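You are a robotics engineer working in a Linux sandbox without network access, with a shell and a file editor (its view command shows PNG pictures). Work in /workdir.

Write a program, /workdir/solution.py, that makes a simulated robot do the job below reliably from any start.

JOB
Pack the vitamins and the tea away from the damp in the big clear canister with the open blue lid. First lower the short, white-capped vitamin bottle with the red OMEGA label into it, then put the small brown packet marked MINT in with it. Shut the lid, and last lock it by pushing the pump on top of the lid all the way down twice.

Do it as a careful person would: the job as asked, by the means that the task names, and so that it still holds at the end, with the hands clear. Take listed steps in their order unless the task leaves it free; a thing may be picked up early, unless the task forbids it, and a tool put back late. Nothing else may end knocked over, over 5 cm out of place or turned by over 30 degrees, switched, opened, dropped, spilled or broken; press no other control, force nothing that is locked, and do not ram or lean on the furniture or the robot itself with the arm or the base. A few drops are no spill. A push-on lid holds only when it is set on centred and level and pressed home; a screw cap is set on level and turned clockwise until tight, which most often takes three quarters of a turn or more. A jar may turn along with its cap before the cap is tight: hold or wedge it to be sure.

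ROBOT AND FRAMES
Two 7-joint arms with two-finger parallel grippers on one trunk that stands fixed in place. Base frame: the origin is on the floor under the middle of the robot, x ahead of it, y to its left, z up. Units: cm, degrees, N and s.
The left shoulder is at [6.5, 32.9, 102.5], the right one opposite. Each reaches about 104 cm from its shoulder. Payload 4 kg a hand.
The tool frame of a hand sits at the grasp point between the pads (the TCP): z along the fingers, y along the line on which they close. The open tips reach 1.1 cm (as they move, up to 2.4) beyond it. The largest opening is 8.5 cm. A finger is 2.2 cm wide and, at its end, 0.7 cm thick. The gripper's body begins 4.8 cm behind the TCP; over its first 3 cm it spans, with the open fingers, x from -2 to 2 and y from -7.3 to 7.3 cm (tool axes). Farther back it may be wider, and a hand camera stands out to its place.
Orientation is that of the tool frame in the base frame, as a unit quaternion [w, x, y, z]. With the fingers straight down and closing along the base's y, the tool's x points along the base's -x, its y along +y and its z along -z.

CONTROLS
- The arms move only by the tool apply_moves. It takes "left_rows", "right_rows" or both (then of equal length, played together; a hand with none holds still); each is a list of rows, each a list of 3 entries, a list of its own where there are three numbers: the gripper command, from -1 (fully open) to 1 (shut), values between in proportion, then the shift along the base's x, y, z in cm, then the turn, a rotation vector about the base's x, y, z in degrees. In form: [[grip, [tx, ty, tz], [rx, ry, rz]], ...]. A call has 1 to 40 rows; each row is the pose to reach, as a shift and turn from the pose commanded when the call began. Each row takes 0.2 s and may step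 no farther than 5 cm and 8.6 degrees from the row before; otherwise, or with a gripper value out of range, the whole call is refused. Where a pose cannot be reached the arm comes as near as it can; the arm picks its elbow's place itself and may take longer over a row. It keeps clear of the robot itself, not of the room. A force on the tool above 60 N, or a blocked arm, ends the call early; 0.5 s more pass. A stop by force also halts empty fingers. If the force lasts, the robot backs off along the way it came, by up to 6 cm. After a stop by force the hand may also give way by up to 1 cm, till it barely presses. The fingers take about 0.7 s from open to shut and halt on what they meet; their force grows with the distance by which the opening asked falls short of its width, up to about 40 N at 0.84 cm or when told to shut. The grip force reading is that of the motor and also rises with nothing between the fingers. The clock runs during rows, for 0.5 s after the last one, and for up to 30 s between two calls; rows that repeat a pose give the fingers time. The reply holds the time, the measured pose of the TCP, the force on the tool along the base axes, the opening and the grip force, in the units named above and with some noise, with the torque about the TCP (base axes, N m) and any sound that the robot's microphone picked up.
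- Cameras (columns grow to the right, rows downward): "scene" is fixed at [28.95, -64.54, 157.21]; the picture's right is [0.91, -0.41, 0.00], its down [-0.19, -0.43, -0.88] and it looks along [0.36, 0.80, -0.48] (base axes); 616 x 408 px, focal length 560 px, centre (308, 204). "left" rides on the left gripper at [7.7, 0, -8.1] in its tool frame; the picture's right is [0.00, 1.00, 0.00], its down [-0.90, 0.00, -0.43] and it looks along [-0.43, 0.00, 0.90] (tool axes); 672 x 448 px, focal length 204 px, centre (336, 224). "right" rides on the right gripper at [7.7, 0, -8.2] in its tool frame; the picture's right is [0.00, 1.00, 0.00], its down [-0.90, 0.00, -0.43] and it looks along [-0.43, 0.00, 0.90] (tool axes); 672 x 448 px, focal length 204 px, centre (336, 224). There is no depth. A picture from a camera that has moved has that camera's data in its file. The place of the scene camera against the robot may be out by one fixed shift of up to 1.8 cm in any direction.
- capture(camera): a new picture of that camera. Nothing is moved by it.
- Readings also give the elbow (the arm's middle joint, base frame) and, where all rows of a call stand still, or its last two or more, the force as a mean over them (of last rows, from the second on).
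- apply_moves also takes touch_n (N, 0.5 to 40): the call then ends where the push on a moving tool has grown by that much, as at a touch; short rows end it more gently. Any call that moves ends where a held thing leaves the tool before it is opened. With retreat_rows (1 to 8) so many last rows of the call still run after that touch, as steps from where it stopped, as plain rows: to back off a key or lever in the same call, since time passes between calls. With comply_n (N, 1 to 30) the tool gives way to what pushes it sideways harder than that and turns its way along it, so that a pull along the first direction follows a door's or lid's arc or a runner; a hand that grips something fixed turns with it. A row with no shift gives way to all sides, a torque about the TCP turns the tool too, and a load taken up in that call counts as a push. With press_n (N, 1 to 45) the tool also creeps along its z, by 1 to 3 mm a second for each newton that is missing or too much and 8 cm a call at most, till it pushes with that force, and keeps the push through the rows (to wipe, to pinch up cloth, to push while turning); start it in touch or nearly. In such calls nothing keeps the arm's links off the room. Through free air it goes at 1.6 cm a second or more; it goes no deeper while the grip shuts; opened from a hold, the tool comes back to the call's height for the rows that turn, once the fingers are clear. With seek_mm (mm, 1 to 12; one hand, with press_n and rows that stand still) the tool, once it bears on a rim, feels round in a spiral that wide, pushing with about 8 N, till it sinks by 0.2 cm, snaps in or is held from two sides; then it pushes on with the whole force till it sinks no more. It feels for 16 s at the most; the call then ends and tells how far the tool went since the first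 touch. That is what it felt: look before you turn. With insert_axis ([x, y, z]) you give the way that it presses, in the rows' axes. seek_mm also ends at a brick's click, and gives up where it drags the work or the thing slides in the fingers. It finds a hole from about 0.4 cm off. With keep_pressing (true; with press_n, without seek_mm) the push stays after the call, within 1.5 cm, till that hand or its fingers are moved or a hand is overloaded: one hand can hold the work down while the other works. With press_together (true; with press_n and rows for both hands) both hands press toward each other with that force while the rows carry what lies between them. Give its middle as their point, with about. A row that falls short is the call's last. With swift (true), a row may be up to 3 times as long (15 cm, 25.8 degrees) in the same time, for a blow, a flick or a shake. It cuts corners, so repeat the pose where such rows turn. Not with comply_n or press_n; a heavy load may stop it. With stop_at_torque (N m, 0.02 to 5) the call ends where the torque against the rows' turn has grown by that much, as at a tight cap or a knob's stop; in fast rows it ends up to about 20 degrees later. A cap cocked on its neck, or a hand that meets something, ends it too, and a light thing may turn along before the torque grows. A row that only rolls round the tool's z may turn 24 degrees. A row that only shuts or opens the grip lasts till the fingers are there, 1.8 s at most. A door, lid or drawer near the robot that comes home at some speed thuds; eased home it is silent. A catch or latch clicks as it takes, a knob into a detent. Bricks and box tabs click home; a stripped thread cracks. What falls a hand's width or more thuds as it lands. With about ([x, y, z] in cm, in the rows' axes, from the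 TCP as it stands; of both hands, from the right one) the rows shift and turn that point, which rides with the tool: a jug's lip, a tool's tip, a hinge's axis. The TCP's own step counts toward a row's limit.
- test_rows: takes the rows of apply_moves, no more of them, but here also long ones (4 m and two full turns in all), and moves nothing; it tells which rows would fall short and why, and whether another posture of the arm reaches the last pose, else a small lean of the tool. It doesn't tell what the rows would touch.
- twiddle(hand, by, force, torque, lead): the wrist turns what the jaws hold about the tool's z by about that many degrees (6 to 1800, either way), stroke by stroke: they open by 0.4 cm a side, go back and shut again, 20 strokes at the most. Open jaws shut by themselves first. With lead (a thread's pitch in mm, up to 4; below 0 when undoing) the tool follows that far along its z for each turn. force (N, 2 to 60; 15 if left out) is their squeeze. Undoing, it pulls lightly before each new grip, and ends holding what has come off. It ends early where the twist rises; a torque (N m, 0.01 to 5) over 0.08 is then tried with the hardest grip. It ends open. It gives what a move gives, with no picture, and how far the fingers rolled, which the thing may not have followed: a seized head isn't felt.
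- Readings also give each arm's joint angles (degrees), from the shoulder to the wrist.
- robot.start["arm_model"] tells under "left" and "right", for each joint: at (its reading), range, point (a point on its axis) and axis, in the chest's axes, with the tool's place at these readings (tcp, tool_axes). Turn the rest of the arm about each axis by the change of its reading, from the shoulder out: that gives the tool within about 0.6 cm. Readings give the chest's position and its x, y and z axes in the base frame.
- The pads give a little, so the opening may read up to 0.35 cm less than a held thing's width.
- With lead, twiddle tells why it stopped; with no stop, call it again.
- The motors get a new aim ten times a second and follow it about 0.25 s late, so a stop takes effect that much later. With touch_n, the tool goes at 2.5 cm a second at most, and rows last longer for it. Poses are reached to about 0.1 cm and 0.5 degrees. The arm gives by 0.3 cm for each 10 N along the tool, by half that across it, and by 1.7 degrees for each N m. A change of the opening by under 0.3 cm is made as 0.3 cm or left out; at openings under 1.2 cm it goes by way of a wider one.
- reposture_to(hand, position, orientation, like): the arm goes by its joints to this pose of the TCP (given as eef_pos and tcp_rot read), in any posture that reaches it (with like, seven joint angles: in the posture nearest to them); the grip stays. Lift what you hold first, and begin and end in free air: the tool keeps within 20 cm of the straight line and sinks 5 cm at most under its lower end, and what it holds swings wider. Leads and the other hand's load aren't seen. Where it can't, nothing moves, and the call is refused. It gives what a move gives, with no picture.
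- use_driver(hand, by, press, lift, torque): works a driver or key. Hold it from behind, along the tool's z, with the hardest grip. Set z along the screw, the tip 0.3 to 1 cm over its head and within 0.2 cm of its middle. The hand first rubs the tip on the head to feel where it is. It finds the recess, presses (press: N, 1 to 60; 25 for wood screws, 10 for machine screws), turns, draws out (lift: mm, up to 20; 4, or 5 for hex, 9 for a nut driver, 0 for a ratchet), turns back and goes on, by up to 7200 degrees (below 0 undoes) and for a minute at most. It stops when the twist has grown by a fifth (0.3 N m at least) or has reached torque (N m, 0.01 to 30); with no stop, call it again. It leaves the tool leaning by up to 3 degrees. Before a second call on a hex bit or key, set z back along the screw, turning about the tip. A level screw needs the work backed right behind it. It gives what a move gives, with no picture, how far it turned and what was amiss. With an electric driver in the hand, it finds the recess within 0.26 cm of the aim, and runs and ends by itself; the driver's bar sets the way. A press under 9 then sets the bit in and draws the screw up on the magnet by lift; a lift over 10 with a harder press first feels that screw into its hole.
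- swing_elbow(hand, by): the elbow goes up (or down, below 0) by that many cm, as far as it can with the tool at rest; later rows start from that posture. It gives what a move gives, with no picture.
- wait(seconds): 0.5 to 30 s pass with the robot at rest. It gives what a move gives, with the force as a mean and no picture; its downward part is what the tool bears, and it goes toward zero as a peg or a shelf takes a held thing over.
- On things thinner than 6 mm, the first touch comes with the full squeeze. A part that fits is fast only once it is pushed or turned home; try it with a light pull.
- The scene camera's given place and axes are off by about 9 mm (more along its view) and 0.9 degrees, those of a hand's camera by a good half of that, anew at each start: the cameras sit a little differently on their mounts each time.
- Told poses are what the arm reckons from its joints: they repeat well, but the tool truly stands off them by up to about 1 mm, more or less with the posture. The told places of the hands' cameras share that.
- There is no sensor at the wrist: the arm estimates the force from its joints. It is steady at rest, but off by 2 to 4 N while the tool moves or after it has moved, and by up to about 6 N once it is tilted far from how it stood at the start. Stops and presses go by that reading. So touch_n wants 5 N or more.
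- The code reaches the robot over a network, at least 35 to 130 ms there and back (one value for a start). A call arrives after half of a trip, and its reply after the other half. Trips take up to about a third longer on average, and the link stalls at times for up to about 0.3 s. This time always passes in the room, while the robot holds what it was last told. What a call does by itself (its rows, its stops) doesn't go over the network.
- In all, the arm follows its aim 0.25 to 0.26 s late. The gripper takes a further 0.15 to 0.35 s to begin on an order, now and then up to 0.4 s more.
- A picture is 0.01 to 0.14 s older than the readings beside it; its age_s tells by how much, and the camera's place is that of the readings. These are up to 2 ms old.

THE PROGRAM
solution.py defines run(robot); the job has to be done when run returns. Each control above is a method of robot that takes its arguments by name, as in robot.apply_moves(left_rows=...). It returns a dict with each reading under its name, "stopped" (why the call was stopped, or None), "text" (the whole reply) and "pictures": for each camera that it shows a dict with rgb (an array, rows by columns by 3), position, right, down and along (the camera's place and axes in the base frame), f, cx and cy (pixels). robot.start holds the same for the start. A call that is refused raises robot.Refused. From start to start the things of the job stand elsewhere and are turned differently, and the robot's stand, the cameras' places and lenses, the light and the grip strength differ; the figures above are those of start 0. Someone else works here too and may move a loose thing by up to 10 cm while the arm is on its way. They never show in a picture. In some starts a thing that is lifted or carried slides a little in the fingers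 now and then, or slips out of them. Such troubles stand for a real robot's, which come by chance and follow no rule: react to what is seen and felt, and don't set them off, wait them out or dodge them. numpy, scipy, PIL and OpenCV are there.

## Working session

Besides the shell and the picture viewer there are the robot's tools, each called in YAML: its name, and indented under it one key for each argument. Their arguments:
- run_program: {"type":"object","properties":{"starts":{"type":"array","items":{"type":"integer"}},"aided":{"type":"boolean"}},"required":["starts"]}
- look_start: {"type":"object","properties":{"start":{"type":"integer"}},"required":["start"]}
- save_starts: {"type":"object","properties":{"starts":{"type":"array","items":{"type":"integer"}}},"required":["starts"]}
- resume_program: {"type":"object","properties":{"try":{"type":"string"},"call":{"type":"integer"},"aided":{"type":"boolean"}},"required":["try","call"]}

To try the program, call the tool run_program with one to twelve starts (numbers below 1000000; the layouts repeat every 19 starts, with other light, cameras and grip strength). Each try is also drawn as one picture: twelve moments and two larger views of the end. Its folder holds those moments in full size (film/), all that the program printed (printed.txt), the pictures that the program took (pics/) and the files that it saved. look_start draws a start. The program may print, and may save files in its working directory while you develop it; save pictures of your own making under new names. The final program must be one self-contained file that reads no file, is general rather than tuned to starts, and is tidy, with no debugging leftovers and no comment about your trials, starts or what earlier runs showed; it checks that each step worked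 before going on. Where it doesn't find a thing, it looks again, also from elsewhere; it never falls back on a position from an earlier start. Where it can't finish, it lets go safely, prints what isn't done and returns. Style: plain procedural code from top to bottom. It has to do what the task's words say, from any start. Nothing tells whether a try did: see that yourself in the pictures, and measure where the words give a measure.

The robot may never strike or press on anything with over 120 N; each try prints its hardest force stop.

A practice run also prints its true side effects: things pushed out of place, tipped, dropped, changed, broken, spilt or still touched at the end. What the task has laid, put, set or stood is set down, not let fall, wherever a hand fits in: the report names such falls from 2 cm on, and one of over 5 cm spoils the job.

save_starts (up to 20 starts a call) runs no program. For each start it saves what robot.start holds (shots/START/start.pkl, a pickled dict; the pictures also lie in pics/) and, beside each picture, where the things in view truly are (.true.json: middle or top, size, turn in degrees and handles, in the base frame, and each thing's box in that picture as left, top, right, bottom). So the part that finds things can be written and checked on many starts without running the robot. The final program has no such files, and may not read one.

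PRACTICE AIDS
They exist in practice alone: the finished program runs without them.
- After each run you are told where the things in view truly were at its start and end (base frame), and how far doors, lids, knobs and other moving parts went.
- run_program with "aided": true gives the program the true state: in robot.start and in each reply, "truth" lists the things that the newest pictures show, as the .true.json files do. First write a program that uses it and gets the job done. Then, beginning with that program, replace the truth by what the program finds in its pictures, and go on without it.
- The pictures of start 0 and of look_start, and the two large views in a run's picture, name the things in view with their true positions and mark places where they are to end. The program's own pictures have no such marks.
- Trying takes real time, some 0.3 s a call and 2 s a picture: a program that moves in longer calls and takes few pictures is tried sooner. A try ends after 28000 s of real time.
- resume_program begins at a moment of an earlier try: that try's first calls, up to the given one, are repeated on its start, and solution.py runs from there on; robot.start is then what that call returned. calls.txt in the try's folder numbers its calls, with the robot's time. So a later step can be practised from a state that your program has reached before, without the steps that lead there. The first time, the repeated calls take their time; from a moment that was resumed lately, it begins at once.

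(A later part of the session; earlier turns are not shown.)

View /workdir/v/a.png

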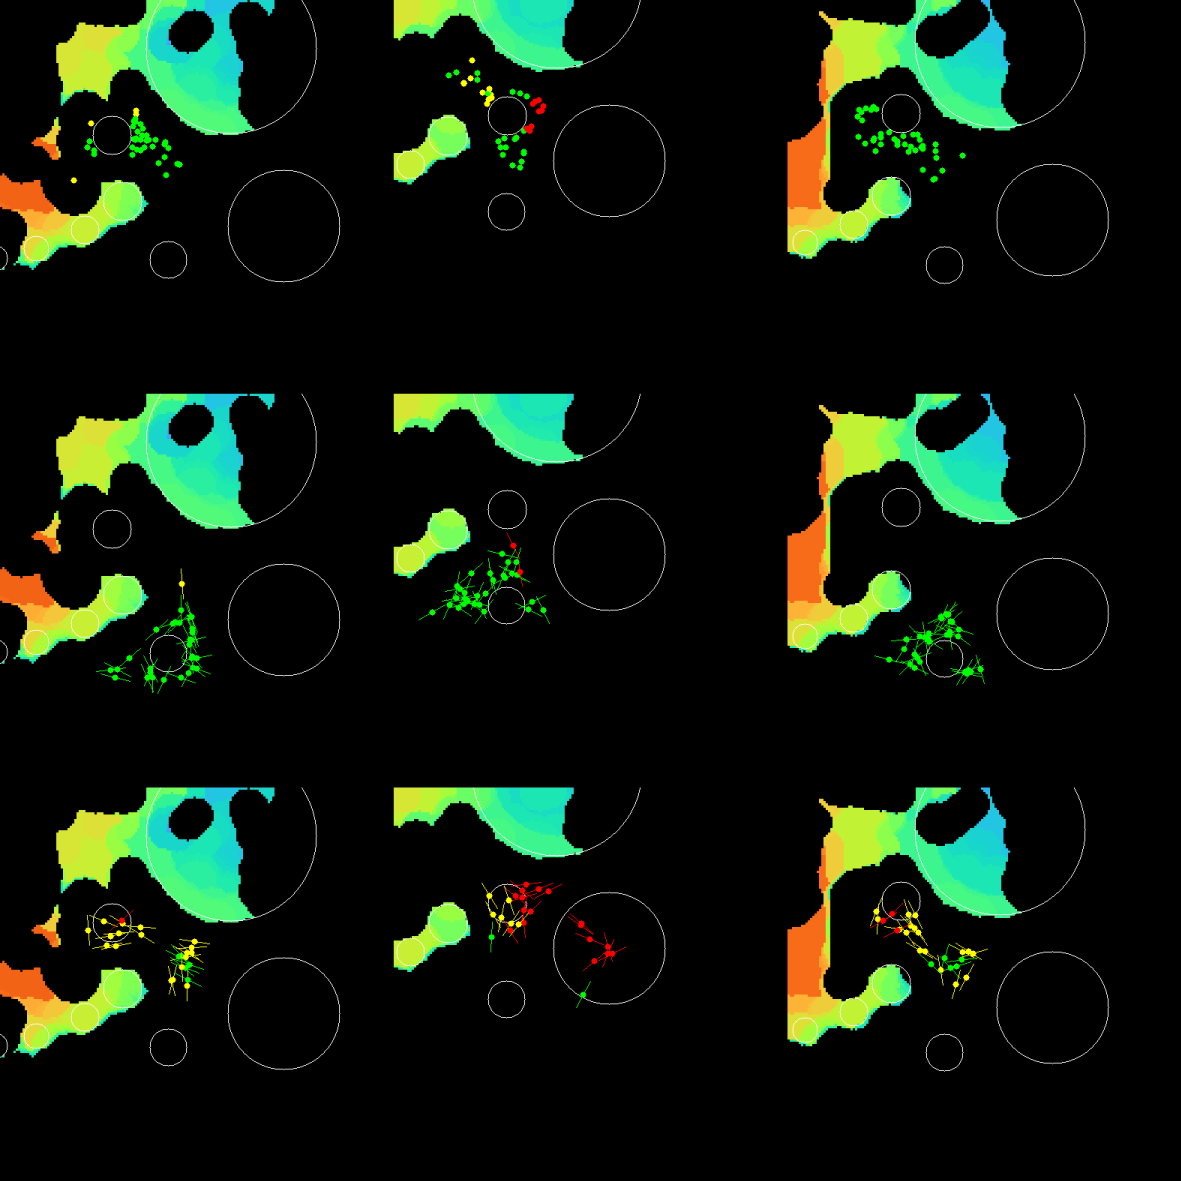

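```bash
cd /workdir; ls; cat build.sh; wc -l src/*.py; cat src/a_base.py src/b_see.py
```

```text
__pycache__
build.sh
dev
pics
runs
shots
solution.py
src
src_bak1
start0
summ.py
v
#!/bin/bash
cd /workdir
case $1 in
 aid) cat src/a_base.py src/c_plan.py src/d_move.py src/f_steps.py dev/aid.py dev/trace.py > solution.py;;
 dev) cat src/[a-f]_*.py dev/spy.py dev/trace.py > solution.py;;
 final) cat src/[a-f]_*.py > solution.py;;
esac
python3 -m py_compile solution.py && wc -l solution.py
  138 src/a_base.py
  204 src/b_see.py
  166 src/b_zfind.py
  283 src/c_plan.py
  101 src/d_move.py
  113 src/e_look.py
  221 src/f_steps.py
 1226 total
"""Pack the OMEGA bottle and the MINT packet in the canister, shut its lid and pump twice.

The right arm does the work and its hand camera does the looking. Units are cm, degrees and N.
A pose is a pair (position, rotation matrix) in the base frame.
"""
import itertools

import cv2
import numpy as np
from scipy import ndimage
from scipy.optimize import least_squares
from scipy.spatial import KDTree
from scipy.spatial.transform import Rotation

# The robot.
UP = np.array([0.0, 0.0, 1.0])
SHOULDER = np.array([6.0, -33.0, 102.5])
UPPER_ARM, FOREARM, HAND_LENGTH = 42.0, 31.4, 31.0
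CAMERA_IN_TOOL = np.array([7.7, 0.0, -8.15])
JOINT_SIGNS = np.array([1, 1, -1, 1, -1, 1, -1])
WIDE_OPEN = 8.5

# Where to look from: the camera's place, and the tool's yaw and tilt.
OVERVIEWS = [((32, -9, 131), 15, 60), ((30, -22, 132), -15, 60), ((28, -4, 134), 40, 55)]
ROUND_CANISTER = [((-18, -6, 36), 30, 50), ((-10, -8, 33), 10, 35), ((-4, -3, 33), 70, 35),
                  ((-6, 8, 35), 50, 30), ((-16, 8, 36), 0, 50), ((-10, 17, 37), -15, 42)]
OVER_THING = [((-9, 4, 35), 10, 35), ((-1, 2, 35), 30, 35), ((0, -6, 36), 55, 35)]

# The things. The canister's frame stands under its middle, with x toward the hinge.
INNER_RADIUS, OUTER_RADIUS, FLOOR, RIM = 7.1, 7.5, 0.5, 11.0
HINGE = np.array([8.4, 0.0, 12.0])
LID_RADIUS, LID_MIDDLE, TAB_END, LID_OPEN = 7.4, 8.35, 18.35, 100.0
LID_PROFILE = [(7.1, -0.93), (7.37, -0.6), (7.37, 0.35), (7.2, 0.55)]
TAB_BOX = (-TAB_END, -1.93, -0.64), (-15, 1.93, 0.1)
HINGE_BOX = (7.6, -1.93, 8.45), (9.0, 1.93, 11.6)
PUMP_TOP, PUMP_STROKE = 19.8, 2.5
BOTTLE_RADIUS, BOTTLE_HEIGHT, CAP_RADIUS = 2.6, 10.5, 2.4
BOTTLE_PARTS = [(2.5, 1.7, 7.4), (2.37, 8.55, 10.4), (2.5, 0.1, 1.7)]  # label, cap, foot: radius, from, to
PACKET_SIZE = np.array([6.0, 5.0, 2.45])
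SIZES = {'bottle': np.array([2 * BOTTLE_RADIUS, 2 * BOTTLE_RADIUS, BOTTLE_HEIGHT]), 'packet': PACKET_SIZE}
CELL = 0.3  # the grid of the map of all else that stands on the counter


# ---------------------------------------------------------------- geometry

def unit(v):
    return v / np.maximum(np.linalg.norm(v, axis=-1, keepdims=True), 1e-9)


def dot(a, b):
    return (a * b).sum(-1)


def turn(axis, angle):
    return Rotation.from_euler(axis, angle, degrees=True).as_matrix()


def heading(yaw):
    return np.array([np.cos(np.radians(yaw)), np.sin(np.radians(yaw)), 0.0])


def bearing(v):
    return np.degrees(np.arctan2(v[1], v[0]))


def tool_frame(yaw, tilt, lean=0.0):
    """Fingers swung up from straight down toward yaw, camera on top, then leant sideways."""
    return turn('z', yaw) @ turn('x', lean) @ turn('y', -tilt) @ np.diag([1.0, -1.0, -1.0])


def placed(pose, points):
    return points @ pose[1].T + pose[0]


def local(pose, points):
    return (points - pose[0]) @ pose[1]


def shifted(pose, by):
    return pose[0] + by, pose[1]


def ring(radius, z, count=24):
    a = np.arange(count) * 2 * np.pi / count
    return np.column_stack([radius * np.cos(a), radius * np.sin(a), np.full(count, z)])


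def corners(low, high):
    return np.array(list(itertools.product(*zip(low, high))), float)


def along_line(points, spacing):
    points = np.array(points, float)
    return np.vstack([np.linspace(a, b, 2 + int(np.linalg.norm(b - a) / spacing))
                      for a, b in zip(points, points[1:])])


def box_edges(low, high, spacing):
    pairs = itertools.combinations(corners(low, high), 2)
    return np.vstack([along_line([a, b], spacing) for a, b in pairs if (a != b).sum() == 1])


def swing_of(direction):
    """The shortest turn that takes straight down to a direction."""
    axis = np.cross(-UP, direction)
    return unit(axis) * np.arctan2(np.linalg.norm(axis), -direction[2])


def between(start, goal, step, step_turn):
    """Poses from start to goal. The hand spins the way round that avoids the wrist's end stop."""
    swings = [swing_of(pose[1][:, 2]) for pose in (start, goal)]
    spins = [(bearing(Rotation.from_rotvec(-swing).apply(pose[1][:, 0])) + 160) % 360 - 160
             for swing, pose in zip(swings, (start, goal))]
    angle = np.hypot(np.degrees(np.linalg.norm(swings[1] - swings[0])), spins[1] - spins[0])
    count = max(1, int(np.ceil(max(np.linalg.norm(goal[0] - start[0]) / step, angle / step_turn))))
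    share = np.arange(1, count + 1)[:, None] / count
    frames = (Rotation.from_rotvec(swings[0] + share * (swings[1] - swings[0]))
              * Rotation.from_rotvec(np.radians(spins[0] + share * (spins[1] - spins[0])) * UP))
    return list(zip(start[0] + share * (goal[0] - start[0]), frames.as_matrix() * [1, -1, -1]))


def through(poses, step, step_turn):
    return [pose for a, b in zip(poses, poses[1:]) for pose in between(a, b, step, step_turn)]


def stands_upright(pose):
    return pose[1][2, 2] > 0.8


def within_walls(canister, point):
    return np.linalg.norm((point - canister[0])[:2]) < INNER_RADIUS


def lid_pose(canister, opening):
    """The lid's frame: origin on the hinge, the tab toward -x, the pump toward +z."""
    return placed(canister, HINGE), canister[1] @ turn('y', opening)


# ---------------------------------------------------------------- pictures

def take_picture(job):
    """A new view from the hand camera, its colours balanced and sorted into blue, white and red-brown."""
    shot = job['robot'].capture(camera='right')['pictures']['right']
    rgb = cv2.GaussianBlur(np.asarray(shot['rgb'], np.float32), (0, 0), 0.7)
    if job['balance'] is None:
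        level = rgb.min(axis=2)
        low, high = np.percentile(level, (55, 85))
        job['balance'] = np.median(rgb[(level >= low) & (level <= high)], axis=0)
    colour = rgb / job['balance']
    r, g, b = np.moveaxis(np.log(colour + 0.06), -1, 0)
    redness = r - g - 2 * np.maximum(b - g, 0) - 0.6 * np.maximum(g - b - 0.8 * (r - g), 0)
    view = {'colour': colour, 'rgb': np.asarray(shot['rgb'], np.uint8),
            'red': np.clip((redness - 0.12) / 0.2, 0, 1),
            'blue': np.clip((np.minimum(b - r, 2.5 * (g - r)) - 0.15) / 0.25, 0, 1),
            'white': np.clip((colour.min(axis=2) / (colour.max(axis=2) + 0.12) - 0.6) / 0.15, 0, 1),
            'told': (np.array(shot['position'], float),
                     np.column_stack([shot['right'], shot['down'], shot['along']])),
            'focal': shot['f'], 'centre': np.array([shot['cx'], shot['cy']]) - 0.5}
    view['pose'] = true_camera(view['told'], job['mount'])
    view['free'] = np.ones(rgb.shape[:2], np.uint8)
    hand = hand_points(opening_now(job))
    hand = hand[(hand[:, 2] > -8.4) & (hand[:, 0] < 3)]
    for part in (hand[:, 1] > 1.2, hand[:, 1] < -1.2, hand[:, 2] < -4.7):
        pixels = project(view, placed(tool_pose(job), hand[part]))
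        cv2.fillConvexPoly(view['free'], cv2.convexHull(pixels.astype(np.int32)), 0)
    view['free'] = cv2.erode(view['free'], np.ones((9, 9) if job['mount'].any() else (31, 31), np.uint8))
    return view


def true_camera(told, mount):
    """The camera's pose once its small shift and turn on the mount are allowed for."""
    return placed(told, mount[:3]), told[1] @ Rotation.from_rotvec(mount[3:], degrees=True).as_matrix()


def project(view, points):
    seen = local(view['pose'], points)
    return view['centre'] + view['focal'] * seen[..., :2] / np.maximum(seen[..., 2:], 0.5)


def pixels_per_cm(view, point):
    return view['focal'] / max(local(view['pose'], point)[2], 3.0)


def sample(image, pixels):
    """The image's values at these pixels; zero outside it."""
    flat = np.reshape(pixels, (len(pixels), -1, 2)).astype(np.float32)
    values = cv2.remap(image, flat, None, cv2.INTER_LINEAR)
    return values.reshape(np.shape(pixels)[:-1] + image.shape[2:])


def from_above(view, image, corner, height, size, scale):
    """The image as it falls on a level square, scale pixels to the cm; columns go along x."""
    plane = np.column_stack([(1 / scale, 0, 0), (0, 1 / scale, 0), np.r_[corner, height] - view['pose'][0]])
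    lens = np.array([[view['focal'], 0, view['centre'][0]], [0, view['focal'], view['centre'][1]], [0, 0, 1]])
    return cv2.warpPerspective(image, lens @ view['pose'][1].T @ plane, (size, size),
                               flags=cv2.INTER_LINEAR | cv2.WARP_INVERSE_MAP)


def calibrate_camera(job, views):
    """Find how the camera sits on its mount from spots seen in several views. Tell if that worked."""
    sift = cv2.SIFT_create(contrastThreshold=0.02, enable_precise_upscale=True)
    spots = []
    for view in views:
        grey = cv2.cvtColor(view['rgb'], cv2.COLOR_RGB2GRAY) / (1.3 * job['balance'].mean())
        keys, traits = sift.detectAndCompute(np.uint8(255 * np.minimum(grey, 1) ** 0.7), view['free'])
        small = [k for k, key in enumerate(keys) if key.size < 8]
        if len(small) > 20:
            rays = (np.array([keys[k].pt for k in small]) - view['centre']) / view['focal']
            spots.append((view['told'], np.c_[rays, np.ones(len(small))],
                          np.sqrt(traits[small] / traits[small].sum(1, keepdims=True))))
    pairs = []
    for (told_a, rays_a, traits_a), (told_b, rays_b, traits_b) in itertools.combinations(spots, 2):
        apart = np.sqrt(np.maximum(2 - 2 * traits_a @ traits_b.T, 0))
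        nearest, two = apart.argmin(1), np.partition(apart, 1, axis=1)
        sure = (two[:, 0] < 0.8 * two[:, 1]) & (apart.argmin(0)[nearest] == np.arange(len(apart)))
        if np.linalg.norm(told_a[0] - told_b[0]) > 3:
            pairs.append((told_a, rays_a[sure], told_b, rays_b[nearest[sure]]))

    def misses(mount):
        """By how many pixels each pair of rays misses meeting."""
        out = [0.3 * mount]
        for told_a, rays_a, told_b, rays_b in pairs:
            (eye_a, axes_a), (eye_b, axes_b) = true_camera(told_a, mount), true_camera(told_b, mount)
            line_a = np.cross(rays_b @ axes_b.T, eye_b - eye_a) @ axes_a
            line_b = np.cross(rays_a @ axes_a.T, eye_b - eye_a) @ axes_b
            slope = np.linalg.norm(np.c_[line_a[:, :2], line_b[:, :2]], axis=1)
            out.append(views[0]['focal'] * dot(line_a, rays_a) / slope)
        return np.concatenate(out)

    mount = np.zeros(6)
    for scale in (3.0, 1.0, 0.3):
        mount = least_squares(misses, mount, loss='cauchy', f_scale=scale).x
    if (abs(misses(mount)) < 0.7).sum() < 150:
        return False
    job['mount'] = mount
    for view in views:
        view['pose'] = true_camera(view['told'], mount)
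    return True


# ---------------------------------------------------------------- outlines

def shape_of(name, pose, opening=None):
    """A thing as a list of convex solids, each given by its corners. The first bears its colour."""
    if name == 'packet':
        return [placed(pose, corners(0.05 - PACKET_SIZE / 2, PACKET_SIZE / 2 - 0.05))]
    if name == 'bottle':
        return [placed(pose, np.vstack([ring(radius, z - BOTTLE_HEIGHT / 2, 32) for z in ends]))
                for radius, *ends in BOTTLE_PARTS]
    lid = lid_pose(pose, opening)
    return [placed(lid, np.vstack([ring(*level, 48) for level in LID_PROFILE]) - (LID_MIDDLE, 0, 0)),
            placed(lid, corners(*TAB_BOX)), placed(pose, corners(*HINGE_BOX))]


def outline(view, solids):
    """Marks along the outline in a view: for each its solid, two corners, the share between, the normal."""
    firsts = np.cumsum([0] + [len(solid) for solid in solids])
    pixels = project(view, np.vstack(solids)).astype(np.float32)
    hulls = [first + cv2.convexHull(pixels[first:last], returnPoints=False)[:, 0]
             for first, last in zip(firsts, firsts[1:])]
    spacing = max(0.35 * pixels_per_cm(view, solids[0].mean(0)), 2.0)
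    depth = local(view['pose'], np.vstack(solids))[:, 2]
    marks = []
    for part, a in enumerate(hulls):
        b = np.roll(a, -1)
        sides = pixels[b] - pixels[a]
        ends = np.r_[0, np.cumsum(np.linalg.norm(sides, axis=1))]
        at = np.arange(0.5, min(ends[-1] / spacing, 300)) * max(spacing, ends[-1] / 300)
        side = np.minimum(np.searchsorted(ends, at) - 1, len(a) - 1)
        share = (at - ends[side]) / np.maximum(ends[side + 1] - ends[side], 1e-6)
        spot = pixels[a[side]] + share[:, None] * sides[side]
        shown = (depth[a[side]] > 2) & (depth[b[side]] > 2)
        if shown.any():
            shown &= sample(view['free'], spot) > 0
        for other in hulls[:part] + hulls[part + 1:]:
            shown &= np.array([cv2.pointPolygonTest(pixels[other], p, True) < -1 for p in spot.tolist()], bool)
        marks.append(np.column_stack([np.full(len(at), part), a[side], b[side], share, spot,
                                      unit(sides[side, ::-1] * (1, -1))])[shown])
    marks = np.vstack(marks)
    part, a, b = marks[:, :3].T.astype(int)
    return {'part': part, 'a': a, 'b': b, 'share': marks[:, 3:4], 'spot': marks[:, 4:6], 'normal': marks[:, 6:]}


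def find_edges(view, marks, layer, reach):
    """How many pixels outward of each mark the nearest clear edge lies, and whether there is one."""
    steps = np.arange(-np.ceil(reach) - 1.5, np.ceil(reach) + 1.6, 0.5)
    lines = marks['spot'][:, None] + steps[:, None] * marks['normal'][:, None]
    values = sample(view[layer], lines)
    drop = values[:, :-4] - values[:, 4:]
    slope = np.linalg.norm(drop, axis=2) if layer == 'colour' else drop
    slope = slope * (sample(view['free'], lines[:, :-4]) & sample(view['free'], lines[:, 4:]))
    least = 0.1 * (values.mean(axis=(1, 2)) + 0.2) if layer == 'colour' else np.full(len(lines), 0.25)
    left, middle, right, offsets = slope[:, :-2], slope[:, 1:-1], slope[:, 2:], steps[3:-3]
    peaks = (middle >= left) & (middle > right) & (middle > least[:, None])
    best = (peaks * np.sqrt(abs(middle)) * np.exp(-(offsets / reach) ** 2)).argmax(1)
    left, middle, right, found = (a[np.arange(len(best)), best] for a in (left, middle, right, peaks))
    return offsets[best] + 0.25 * (left - right) / np.minimum(left + right - 2 * middle, -1e-6) * found, found


def fit_outline(views, solids_at, spread, stages):
    """Fit a shape's parameters, which start at zero, to the edges in the views.

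    Each stage names the picture layer to search and how far, in cm. Gives the parameters and, for
    each view, the share of the outline that then lies on an edge (nan where too little is in sight).
    """
    change = np.zeros(len(spread))
    for layer, reach in stages:
        solids, matches = solids_at(change), []
        for view in views:
            marks, scale = outline(view, solids), pixels_per_cm(view, solids[0].mean(0))
            if len(marks['spot']) >= 8:
                offsets, found = find_edges(view, marks, layer, max(reach * scale, 2.0))
                marks['edge'] = marks['spot'] + offsets[:, None] * marks['normal']
                matches.append((view, {key: value[found] for key, value in marks.items()}, 0.3 + 0.2 * reach * scale))

        def misses(change):
            points = np.vstack(solids_at(change))
            out = []
            for view, marks, noise in matches:
                a, b = project(view, points[marks['a']]), project(view, points[marks['b']])
                out.append(dot(a + marks['share'] * (b - a) - marks['edge'], marks['normal']) / noise)
            out = np.concatenate(out + [np.zeros(1)])
            return np.r_[np.sign(out) * np.sqrt(np.log1p(out ** 2)), change / spread]

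        change = least_squares(misses, change, x_scale=spread, ftol=1e-4, max_nfev=12).x
    solids, support = solids_at(change), []
    for view in views:
        marks = outline(view, solids)
        if len(marks['spot']) < 15:
            support.append(np.nan)
            continue
        near = 0.8 + 0.06 * pixels_per_cm(view, solids[0].mean(0))
        offsets, found = find_edges(view, marks, 'colour', 2 * near)
        support.append(np.mean(found & (abs(offsets) < near)))
    return change, np.array(support)


def nudged(pose, change):
    """A pose shifted by change[:3] and turned about the vertical by change[3]."""
    return pose[0] + change[:3], turn('z', change[3]) @ pose[1]
```

```bash
cd /workdir; cat src/b_zfind.py src/c_plan.py
```

```text
# ---------------------------------------------------------------- finding things

def typical(support):
    """The mean support over the views that show the thing; zero if none does."""
    shown = support[~np.isnan(support)]
    return shown.mean() if len(shown) else 0.0


def fit_canister(views, pose, opening, spread, stages):
    """The canister's pose and its lid's opening that best match the views, and the support."""
    change, support = fit_outline(views, lambda c: shape_of('canister', nudged(pose, c), opening + c[4]),
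                                  np.array(spread), stages)
    return nudged(pose, change), opening + change[4], support


def find_canister(view, openings):
    """The canister's rough pose and its lid's opening from the big blue disc in one view, or None."""
    blue = ndimage.binary_fill_holes(view['blue'] * view['free'] > 0.5).astype(np.uint8)
    inside = cv2.distanceTransform(blue, cv2.DIST_L2, 3)
    if inside.max() < 10:
        return None
    kernel = cv2.getStructuringElement(cv2.MORPH_ELLIPSE, (int(1.2 * inside.max()) | 1,) * 2)
    borders = cv2.findContours(cv2.morphologyEx(blue, cv2.MORPH_OPEN, kernel), cv2.RETR_EXTERNAL,
                               cv2.CHAIN_APPROX_NONE)[0]
    border = (max(borders, key=cv2.contourArea)[:, 0] - view['centre']) / view['focal']
    rays = unit(np.c_[border, np.ones(len(border))]) @ view['pose'][1].T
    middle = view['pose'][0] + unit(rays.mean(0)) * LID_RADIUS / np.sin(np.arccos((rays @ rays.T).min()) / 2)
    best, best_support = None, 0.65
    for yaw, opening in itertools.product(range(-60, 61, 30), openings):
        pose = np.zeros(3), turn('z', yaw)
        pose = shifted(pose, middle - placed(lid_pose(pose, opening), np.array([-LID_MIDDLE, 0, 0])))
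        pose, _, support = fit_canister([view], pose, opening, (3, 3, 3, 20, 0.5),
                                        [('blue', 2.5), ('blue', 1.5), ('blue', 0.7), ('colour', 0.4)])
        if typical(support) > best_support:
            best, best_support = (pose, opening), typical(support)
    return best


def red_spots(views, centre):
    """Places just over the counter that look red or brown from all sides, the clearest first."""
    corner, size, scale = centre[:2] - 50, 200, 2
    red, seen = (sum(from_above(view, layer(view), corner, centre[2] + 2.4, size, scale) for view in views)
                 for layer in (lambda view: view['red'] * view['free'], lambda view: np.float32(view['free'])))
    share = ndimage.grey_closing(red / np.maximum(seen, 0.6 * len(views)), 2 * scale + 1)
    share = ndimage.gaussian_filter(share, 1.2 * scale) - ndimage.gaussian_filter(share, 4 * scale)
    rows, columns = np.nonzero((share == ndimage.maximum_filter(share, 4 * scale + 1)) & (share > 0.12))
    order = np.argsort(-share[rows, columns])[:6]
    return [np.r_[corner + np.array([columns[k], rows[k]]) / scale, centre[2]] for k in order]


def resting_poses(name):
    """The ways a thing can rest on the counter, as (height of its middle, rotation), the usual first."""
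    if name == 'bottle':
        return [[(BOTTLE_HEIGHT / 2, np.eye(3))],
                [(BOTTLE_RADIUS, turn('z', yaw) @ turn('y', 90)) for yaw in range(0, 360, 20)]]
    flat, *on_edge = ([(height / 2, turn('z', yaw) @ tipped) for yaw in range(0, 180, 15)]
                      for height, tipped in zip(PACKET_SIZE[::-1], (np.eye(3), turn('x', 90), turn('y', 90))))
    return [flat, sum(on_edge, [])]


def colour_match(views, name, pose, shifts):
    """For each shift of a pose, how well the thing is red inside its outline only, with a white cap if any."""
    solids, middle = shape_of(name, pose), pose[0]
    sums, counts = np.zeros((2, len(shifts))), np.zeros(2)
    for view in views:
        marks = outline(view, solids)
        if len(marks['spot']) < 8:
            continue
        spots = marks['spot'] + (project(view, middle + shifts) - project(view, middle))[:, None]
        out = 0.45 * pixels_per_cm(view, middle) * marks['normal']
        red = sample(view['red'], spots - out) - sample(view['red'], spots + out)
        for part, values in enumerate((red, sample(view['white'], spots - out))):
            sums[part] += values[:, marks['part'] == part].sum(1) * 0.45 / np.linalg.norm(out[0])
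            counts[part] += (marks['part'] == part).sum() * 0.45 / np.linalg.norm(out[0])
    red, white = sums / np.maximum(counts, 1)[:, None]
    return red * white if name == 'bottle' else red


def fit_thing(views, name, pose, reach):
    """A resting thing's pose that best matches the views, and the support in each."""
    stages = [('colour', reach), ('colour', reach / 2), ('colour', 0.15)]
    change, support = fit_outline(views, lambda c: shape_of(name, nudged(pose, c)),
                                  np.array([1, 1, 0.03, 15]), stages)
    return nudged(pose, change), support


def find_thing(job, views, name):
    """The pose of the bottle or of the packet, on the counter or on the canister's floor, or None."""
    other = job['packet' if name == 'bottle' else 'bottle']
    spots = [spot + FLOOR * UP * within_walls(job['canister'], spot) for spot in red_spots(views, job['canister'][0])
             if name == 'bottle' or other is None or np.linalg.norm((spot - other[0])[:2]) > 3.5]
    shifts = np.array(list(itertools.product(np.arange(-3, 3.1, 0.5), np.arange(-3, 3.1, 0.5), [0])))
    best, best_merit = None, 0.3
    for restings in resting_poses(name):
        guesses = []
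        for spot, (height, axes) in itertools.product(spots, restings):
            match = colour_match(views, name, (spot + height * UP, axes), shifts)
            guesses.append((match.max(), (spot + height * UP + shifts[match.argmax()], axes)))
        for _, guess in sorted(guesses, key=lambda guess: -guess[0])[:4]:
            pose, support = fit_thing(views, name, guess, 0.7)
            match = colour_match(views, name, pose, np.zeros((1, 3)))[0]
            if typical(support) > 0.62 and match * typical(support) > best_merit:
                best, best_merit = pose, match * typical(support)
        if best_merit > 0.42:
            break
    return best


def clutter_points(views, corner, size):
    """Points on the edges of whatever stands on a square of the counter.

    The views are laid on one level after another; an edge belongs to the level where they agree on it.
    """
    scale, enough, found = 5, int(1.5 * len(views)), []
    greys = [np.log(view['colour'].mean(axis=2) + 0.17) for view in views]
    details = [grey - cv2.GaussianBlur(grey, (0, 0), 3) for grey in greys]
    frees = [cv2.erode(view['free'], np.ones((11, 11), np.uint8), borderValue=0) for view in views]

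    def nearby(image):
        return cv2.blur(image, (7, 7))

    for height in corner[2] + np.arange(-0.8, 24, 0.4):
        layers = []
        for view, detail, free in zip(views, details, frees):
            flat, shown = (from_above(view, image, corner[:2], height, size * scale, scale)
                           for image in (detail, free))
            mean = nearby(flat)
            layers.append((flat, mean, shown / np.sqrt(abs(nearby(flat * flat) - mean * mean) + 1e-4)))
        alike = [(nearby(a * b) - mean_a * mean_b) * weight_a * weight_b
                 for (a, mean_a, weight_a), (b, mean_b, weight_b) in itertools.combinations(layers, 2)]
        score = np.partition(alike, -enough, axis=0)[-enough:].mean(0)
        slope = np.hypot(*(sum(cv2.Sobel(flat, -1, *way) * (weight > 0) for flat, _, weight in layers)
                           for way in ((1, 0), (0, 1))))
        sharp = slope > 0.45 * cv2.dilate(slope, np.ones((9, 9)))
        rows, columns = np.nonzero(score > 0.6)
        found.append(np.column_stack([corner[0] + columns / scale, corner[1] + rows / scale,
                                      np.full(len(rows), height), score[rows, columns], sharp[rows, columns]]))
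    found = np.vstack(found)
    points, score, sharp, votes = found[:, :3], found[:, 3], found[:, 4] > 0, 0
    for view, free in zip(views, frees):
        columns, rows = np.clip(np.round(project(view, points)), 0, np.array(free.T.shape) - 1).astype(int).T
        best = np.zeros(free.shape)
        np.maximum.at(best, (rows, columns), score)
        votes += free[rows, columns] * (score > cv2.dilate(best, np.ones((2, 2)))[rows, columns] - 0.015)
    return points[(votes >= 5) & (score > 0.67) & sharp]


def map_clutter(job, views):
    """Note, for a grid of places around the job's things, how far each is from any other thing."""
    things = np.array([job[name][0] for name in ('canister', 'bottle', 'packet') if job[name]])
    size = int(np.ptp(things[:, :2], axis=0).max()) + 30
    corner = np.r_[(things.min(0) + things.max(0))[:2] / 2 - size / 2, job['canister'][0][2]]
    points = clutter_points(views, corner, size)
    points = points[(points[:, 2] > corner[2] + 4.5) & (distance_to_things(job, points) > 1.0)]
    points = points[KDTree(points).query_ball_point(points, 1.2, return_length=True) >= 14]
    cells = np.round((points - corner) / CELL).astype(int)
    heights = np.zeros((int(size / CELL) + 2,) * 2, np.uint8)
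    np.maximum.at(heights, tuple(cells[:, :2].T), cells[:, 2] + 1)
    disc = cv2.getStructuringElement(cv2.MORPH_ELLIPSE, (17, 17))
    heights = cv2.morphologyEx(heights, cv2.MORPH_CLOSE, disc)
    # The near edge of a plain top hardly shows, so it is taken to be nearly as high as the far one.
    heights = np.minimum(cv2.dilate(heights, disc), heights + 7) * (heights > 0)
    empty = np.pad(np.arange(heights.max() + 20) >= heights[..., None], 20, constant_values=True)
    job['clutter'] = corner - 20 * CELL, ndimage.distance_transform_edt(empty, CELL).astype(np.float32)
# ---------------------------------------------------------------- room for the hand

def fingertip(width):
    return np.interp(width, [0, 2.5, 5, 6.5, 8.5], [2.4, 2.35, 2.0, 1.7, 1.1])


def hand_points(width):
    """Points on the edges of the gripper, its camera and the wrist, in the tool frame."""
    half, tip = width / 2, fingertip(width)
    knuckle = (1.35, np.interp(width, [0, 2.5, 5, 8.5], [6.1, 6.5, 6.85, 6.9]), -6.0 - 0.32 * width)
    quarter = np.vstack([
        along_line([(0, half + 0.7, tip), (1.1, half + 0.7, tip), (1.1, half, tip), (0, half, tip)], 1),
        along_line([(1.1, half + 0.7, tip), (1.1, half + 1.35, tip - 1.9),
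                    (1.35, half + 3.1, tip - 4.5), knuckle, (1.95, 3.75, -9.5)], 0.7),
        along_line([(1.1, half, tip), (1.1, half, tip - 3.75), (1.95, half + 1.3, tip - 4.2),
                    (1.95, 1.3, -7.7)], 1),
        along_line([(1.9, 0, -4.8), (1.9, 2, -4.8), (1.9, 4.2, -8)], 1.5)])
    return np.vstack([quarter * (x, y, 1) for x in (1, -1) for y in (1, -1)]
                     + [ring(3.75, z, 16) for z in (-8.5, -10.5, -13)]
                     + [ring(4.8, z, 10) for z in (-16, -20, -25, -31)]
                     + [box_edges((-5.5, -1.8, -11.4), (-3.6, 1.8, -8), 2.5),
                        box_edges((6.2, -1.3, -11), (9.8, 1.3, -7.7), 2.7),
                        box_edges((3.5, -4.5, -17), (8, 4.5, -13.5), 4.6)])


def bottle_points():
    """The bottle's outline about its middle."""
    return np.vstack([ring(BOTTLE_RADIUS, z - BOTTLE_HEIGHT / 2, 16)
                      for z in np.linspace(0, BOTTLE_HEIGHT, 6)])


def packet_points():
    return box_edges(-PACKET_SIZE / 2, PACKET_SIZE / 2, 1.0)


def gap(*overshoots):
    """Distance to a solid, from how far a point lies outside each of its square-set bounds."""
    outside = np.sqrt(sum(np.maximum(o, 0) ** 2 for o in overshoots))
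    return outside + np.minimum(np.max(overshoots, axis=0), 0)


def distance_to_things(job, world, ignore=None):
    """How far points in the base frame are from the counter and from the things of the job."""
    x, y, z = np.moveaxis(local(job['canister'], world), -1, 0)
    gaps = [z + 0.7, gap(abs(np.hypot(x, y) - (INNER_RADIUS + OUTER_RADIUS) / 2) - 0.2, z - RIM),
            gap(abs(x - HINGE[0]) - 1.0, abs(y) - 2, abs(z - RIM + 0.5) - 2.2)]
    x, y, z = np.moveaxis(local(lid_pose(job['canister'], job['opening']), world), -1, 0)
    out = np.hypot(x + LID_MIDDLE, y)
    gaps += [gap(out - LID_RADIUS, abs(z) - 0.9), gap(out - 2, abs(z - 4) - 4),
             gap(abs(x + TAB_END / 2) - TAB_END / 2, abs(y) - 2, abs(z) - 0.6)]
    if job['bottle'] and ignore != 'bottle':
        x, y, z = np.moveaxis(local(job['bottle'], world), -1, 0)
        radius = np.where(z > 3, CAP_RADIUS - 0.1, BOTTLE_RADIUS)
        gaps.append(gap(np.hypot(x, y) - radius, abs(z) - BOTTLE_HEIGHT / 2))
    if job['packet'] and ignore != 'packet':
        gaps.append(gap(*np.moveaxis(abs(local(job['packet'], world)) - PACKET_SIZE / 2, -1, 0)))
    return np.min(gaps, axis=0)


def clearance(job, poses, points, ignore=None):
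    """For each tool pose, the least distance from these tool points to what stands about."""
    world = np.array([placed(pose, points) for pose in poses], np.float32)
    gaps = distance_to_things(job, world, ignore)
    if job['clutter']:
        corner, distances = job['clutter']
        cells = np.moveaxis(world - corner, -1, 0) / CELL
        gaps = np.minimum(gaps, job['leeway'] + ndimage.map_coordinates(distances, cells, order=1, mode='nearest'))
    return gaps.min(axis=1)


def elbow_up_joints(poses):
    """The arm's joint angles for each pose, with the elbow straight up."""
    frames = np.array([pose[1] for pose in poses])
    reach = np.array([pose[0] for pose in poses]) - HAND_LENGTH * frames[:, :, 2] - SHOULDER
    stretch = np.linalg.norm(reach, axis=1)
    elbow = np.arccos(np.clip((stretch ** 2 - UPPER_ARM ** 2 - FOREARM ** 2) / (2 * UPPER_ARM * FOREARM), -1, 1))
    pan = np.arctan2(reach[:, 1], reach[:, 0])
    lean = np.arccos(reach[:, 2] / stretch) - np.arctan2(FOREARM * np.sin(elbow), UPPER_ARM + FOREARM * np.cos(elbow))
    forearm = Rotation.from_euler('ZY', np.c_[pan, lean + elbow])
    wrist = (forearm.inv() * Rotation.from_matrix(frames * [-1, -1, 1])).as_euler('ZYZ')
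    return np.degrees(np.c_[pan, lean, 0 * pan, elbow, wrist]) * JOINT_SIGNS


def poses_at(joints):
    """The tool's pose for each row of joint angles."""
    angles = np.radians(joints) * JOINT_SIGNS
    upper = Rotation.from_euler('ZY', angles[:, :2])
    fore = upper * Rotation.from_euler('ZY', angles[:, 2:4])
    hand = fore * Rotation.from_euler('ZYZ', angles[:, 4:])
    spots = SHOULDER + upper.apply(UPPER_ARM * UP) + fore.apply(FOREARM * UP) + hand.apply(HAND_LENGTH * UP)
    return list(zip(spots, hand.as_matrix() * [-1, -1, 1]))


def reachable(poses):
    """Whether the arm, elbow up, takes each pose with elbow and wrist clear of their stops and not straight."""
    elbow, twist, bend, roll = elbow_up_joints(poses)[:, 3:].T
    return (elbow > 20) & (elbow < 138) & (bend > 14) & (bend < 108) & (abs(twist) < 135) & (abs(roll) < 148)


def plan_route(job, start, goal, points, ignore=None):
    """A short and roomy way to the goal, as a list of poses, or None."""
    at_start, at_goal = clearance(job, [start, goal], points, ignore)
    least = min(0.3, at_start, max(at_goal, 0.0)) - 0.05

    def length(a, b):
        return np.linalg.norm(a[0] - b[0])

    def cost(*way):
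        poses = through(way, 2.0, 10.0)
        if not all(fits or length(pose, start) < 3 for pose, fits in zip(poses, reachable(poses))):
            return np.inf
        rooms = clearance(job, poses, points, ignore)
        if rooms.min() < least:
            return np.inf
        return sum(map(length, way, way[1:])) + 12 * (np.maximum(2.0 - rooms, 0) ** 2).sum()

    best, best_cost = [goal], cost(start, goal)
    if best_cost < length(start, goal) + 6:
        return best
    asides = [np.zeros(3)] + [rise * UP for rise in (3, 7, 12, 18)]
    asides += [rise * UP + out * heading(yaw) for yaw in range(90, 301, 30)
               for out, rise in ((4, 3), (4, 8), (8, 3), (8, 12), (14, 7))]
    exits = [(cost(start, pose), pose) for pose in (shifted(start, a) for a in asides)]
    entries = [(cost(pose, goal), pose) for pose in (shifted(goal, a) for a in asides)]
    pairs = sorted(((c + d, a, b) for c, a in exits for d, b in entries if c + d < np.inf),
                   key=lambda pair: pair[0] + length(*pair[1:]))
    hub = (job['canister'][0] + (-14, -6, 33), tool_frame(20, 30))
    for ends, a, b in pairs[:120] + pairs[120::25]:
        for middle in ([a, b], [a, hub, b]):
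            if ends + sum(map(length, middle, middle[1:])) < best_cost - 2:
                total = ends + cost(*middle)
                if total < best_cost:
                    best, best_cost = middle + [goal], total
    return best if best_cost < np.inf else None


# ---------------------------------------------------------------- choosing grips

def make_grip(job, name, pose, width, spread):
    """A grip on a thing: where the tool stands and how the thing then lies in the tool frame."""
    thing = job[name]
    return {'name': name, 'pose': pose, 'width': width, 'spread': spread,
            'held': (local(pose, thing[0]), pose[1].T @ thing[1])}


def rank_grips(job, grips):
    """Give each grip its best way in and the room on that way. Drop those that have none."""
    usable = []
    hands = {spread: hand_points(spread) for spread in {grip['spread'] for grip in grips}}
    for grip in itertools.compress(grips, reachable([grip['pose'] for grip in grips])):
        pose, hand = grip['pose'], hands[grip['spread']]
        room = clearance(job, [pose], hand, grip['name'])[0]
        if room < 0.25:
            continue
        ways_in = []
        for back in (-pose[1][:, 2], unit(pose[1] @ (1, 0, -1))):
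            poses = [shifted(pose, back * d) for d in (1.5, 3, 4.5, 6.5)]
            if back[2] > 0.3 and reachable(poses).all():
                ways_in.append((min(room, clearance(job, poses, hand, grip['name']).min()), poses[-1]))
        if ways_in:
            grip['room'], grip['before'] = max(ways_in, key=lambda way: round(way[0], 1))
            if grip['room'] >= 0.25:
                usable.append(grip)
    return usable


def cap_grips(job):
    """Grips on the top of the standing bottle, with the tool slanted from the robot's side."""
    top = job['bottle'][0] + UP * (BOTTLE_HEIGHT / 2 - 1.1)
    grips = []
    for yaw, tilt in itertools.product(range(-40, 131, 10), range(25, 56, 5)):
        frame = tool_frame(yaw, tilt)
        grip = make_grip(job, 'bottle', (top - 0.4 * frame[:, 2], frame), 2 * CAP_RADIUS, 6.0)
        grips.append({**grip, 'placing': standing_up, 'kind': tilt,
                      'cost': abs(tilt - 35) / 40 + abs(yaw - 45) / 150})
    return grips


def side_grips(job, name):
    """Grips across two opposite sides of the packet, on whichever face it rests, or of the lying bottle."""
    (middle, axes), size = job[name], SIZES[name]
    upward = int(np.argmax(abs(axes[2])))
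    height, depth = size[upward], 1.7 if name == 'packet' else BOTTLE_RADIUS + 1.2
    grips = []
    for lengthwise, across in itertools.permutations([k for k in range(3) if k != upward]):
        width = size[across]
        for sign, tilt, offset, lean in itertools.product((1, -1), range(0, 51, 10), (-1, 0, 1), (0, 9, -9)):
            yaw = bearing(sign * axes[:, lengthwise])
            upright, frame = tool_frame(yaw, tilt), tool_frame(yaw, tilt, lean)
            lowest = 0.5 + 1.1 * np.sin(np.radians(tilt)) + (width / 2 + 1) * np.sin(np.radians(abs(lean)))
            tip = (middle + heading(yaw) * (offset * np.clip(size[lengthwise] / 2 - 1.5, 0, 1.5) + tilt / 90)
                   + UP * (max(height - depth, lowest) - height / 2))
            if width > WIDE_OPEN - 1.2 or tip[2] > middle[2] + height / 2 - 0.7:
                continue
            grip = make_grip(job, name, (tip - fingertip(width) * upright[:, 2], upright), width, width + 1.2)
            grips.append({**grip, 'pose': (tip - fingertip(width) * frame[:, 2], frame), 'placing': laying_down,
                          'kind': (across, tilt, offset, abs(lean)),
                          'cost': abs(lean) / 15 + (abs(tilt - 20) / 100 if name == 'packet' else tilt / 30)})
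    return grips


def load_points(grip):
    return placed(grip['held'], bottle_points() if grip['name'] == 'bottle' else packet_points())


def way_down(job, grip, pose):
    """Poses from above the rim straight down to a pose, slanted at the top if reach demands it."""
    lowest = local(job['canister'], placed(pose, load_points(grip)))[:, 2].min()
    rises = [RIM + 2.0 - lowest, 7.0, 4.5, 3.0, 1.5, 0.0]
    outward = heading(bearing(pose[0] - SHOULDER) - 90)
    for slant in (0, 6, 12):
        poses = [(pose[0] + UP * rise, Rotation.from_rotvec(
            outward * np.radians(slant) * np.clip(rise / 5 - 0.8, 0, 1)).as_matrix() @ pose[1]) for rise in rises]
        if reachable(poses).all():
            return poses
    return None


def best_way_down(job, grip, choices):
    """Of (pose, cost) choices for letting go, the one that best trades cost against room."""
    points = np.vstack([hand_points(grip['width'] + 0.5), load_points(grip)])
    poses, costs = zip(*choices)
    rooms = clearance(job, poses, points, grip['name'])
    merits = np.where(reachable(poses), 4 * np.minimum(rooms, 0.45) - costs, -np.inf)
    best = None
    for k in np.argsort(-merits)[:20]:
        if rooms[k] < 0.1 or merits[k] == -np.inf or (best and merits[k] <= best['merit']):
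            continue
        way = way_down(job, grip, poses[k])
        room = clearance(job, way, points, grip['name']).min() if way else 0
        merit = 4 * min(room, 0.45) - costs[k]
        if room >= 0.1 and (best is None or merit > best['merit']):
            best = {'way': way, 'room': room, 'merit': merit}
    return best


def standing_up(job, grip):
    """Stand the bottle near the wall on the robot's left, which leaves the middle for the packet."""
    middle, axes = grip['held']
    axis = axes[:, 2] * -np.sign(axes[2, 2])
    tilt = np.degrees(np.arctan2(axis[0], -axis[2]))
    hinge = bearing(job['canister'][1][:, 0])
    choices = []
    for yaw, skew, out in itertools.product(range(60, 131, 10), (-10, 0, 10), (4.1, 3.9, 3.7, 3.5, 3.3)):
        frame = tool_frame(hinge + yaw, tilt)
        spot = job['canister'][0] + out * heading(hinge + yaw + skew) + UP * (FLOOR + BOTTLE_HEIGHT / 2)
        choices.append(((spot - frame @ middle, frame), 1.5 * (4.1 - out) + abs(yaw + skew - 95) / 60))
    return best_way_down(job, grip, choices)


def laying_down(job, grip):
    """Lay a thing beside the standing bottle or else in the middle, the hand upright in the mouth."""
    centre, bottle = job['canister'][0], job['bottle']
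    beside = bottle and stands_upright(bottle)
    away = bearing(centre - bottle[0]) if beside else bearing(-job['canister'][1][:, 1])
    resting = FLOOR + SIZES[grip['name']].min() / 2 + (2 * BOTTLE_RADIUS if bottle and not beside else 0)
    choices = []
    for yaw, tilt in itertools.product((-15, 0, 15, 165, 180, 195), (-6, 0, 6)):
        frame = tool_frame(away + yaw, tilt)
        touching = FLOOR - (load_points(grip) @ frame[2]).min()
        settled = resting - frame[2] @ grip['held'][0]
        for ahead, height in itertools.product((-0.3, 0, 0.3, 0.6, 1.0, 1.5, 2.1),
                                               {max(touching, settled + fall) for fall in (0.5, 1.6, 3.0, 4.2)}):
            spot = centre + heading(away) * ahead + heading(away + yaw) * np.sin(np.radians(tilt)) * (RIM - height)
            choices.append(((spot + UP * height, frame), 0.1 * (height - touching) + (height - settled > 1.8)))
    return best_way_down(job, grip, choices)


def choose_grip(job, name):
    """The grip with the best mix of room at the pick-up and room in the canister, or None."""
    grips = cap_grips(job) if name == 'bottle' and stands_upright(job[name]) else side_grips(job, name)
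    grips = rank_grips(job, grips)
    for grip in grips:
        grip['merit'] = 1.2 * np.sqrt(min(grip['room'], 2.0)) - grip['cost']
    best_of_kind = {}
    for grip in sorted(grips, key=lambda grip: -grip['merit']):
        best_of_kind.setdefault(grip['kind'], grip)
    best, best_merit = None, -np.inf
    for grip in list(best_of_kind.values())[:14]:
        down = grip['placing'](job, grip) if grip['merit'] + 1.8 > best_merit else None
        if down and grip['merit'] + down['merit'] > best_merit:
            best, best_merit = grip, grip['merit'] + down['merit']
    return best
```

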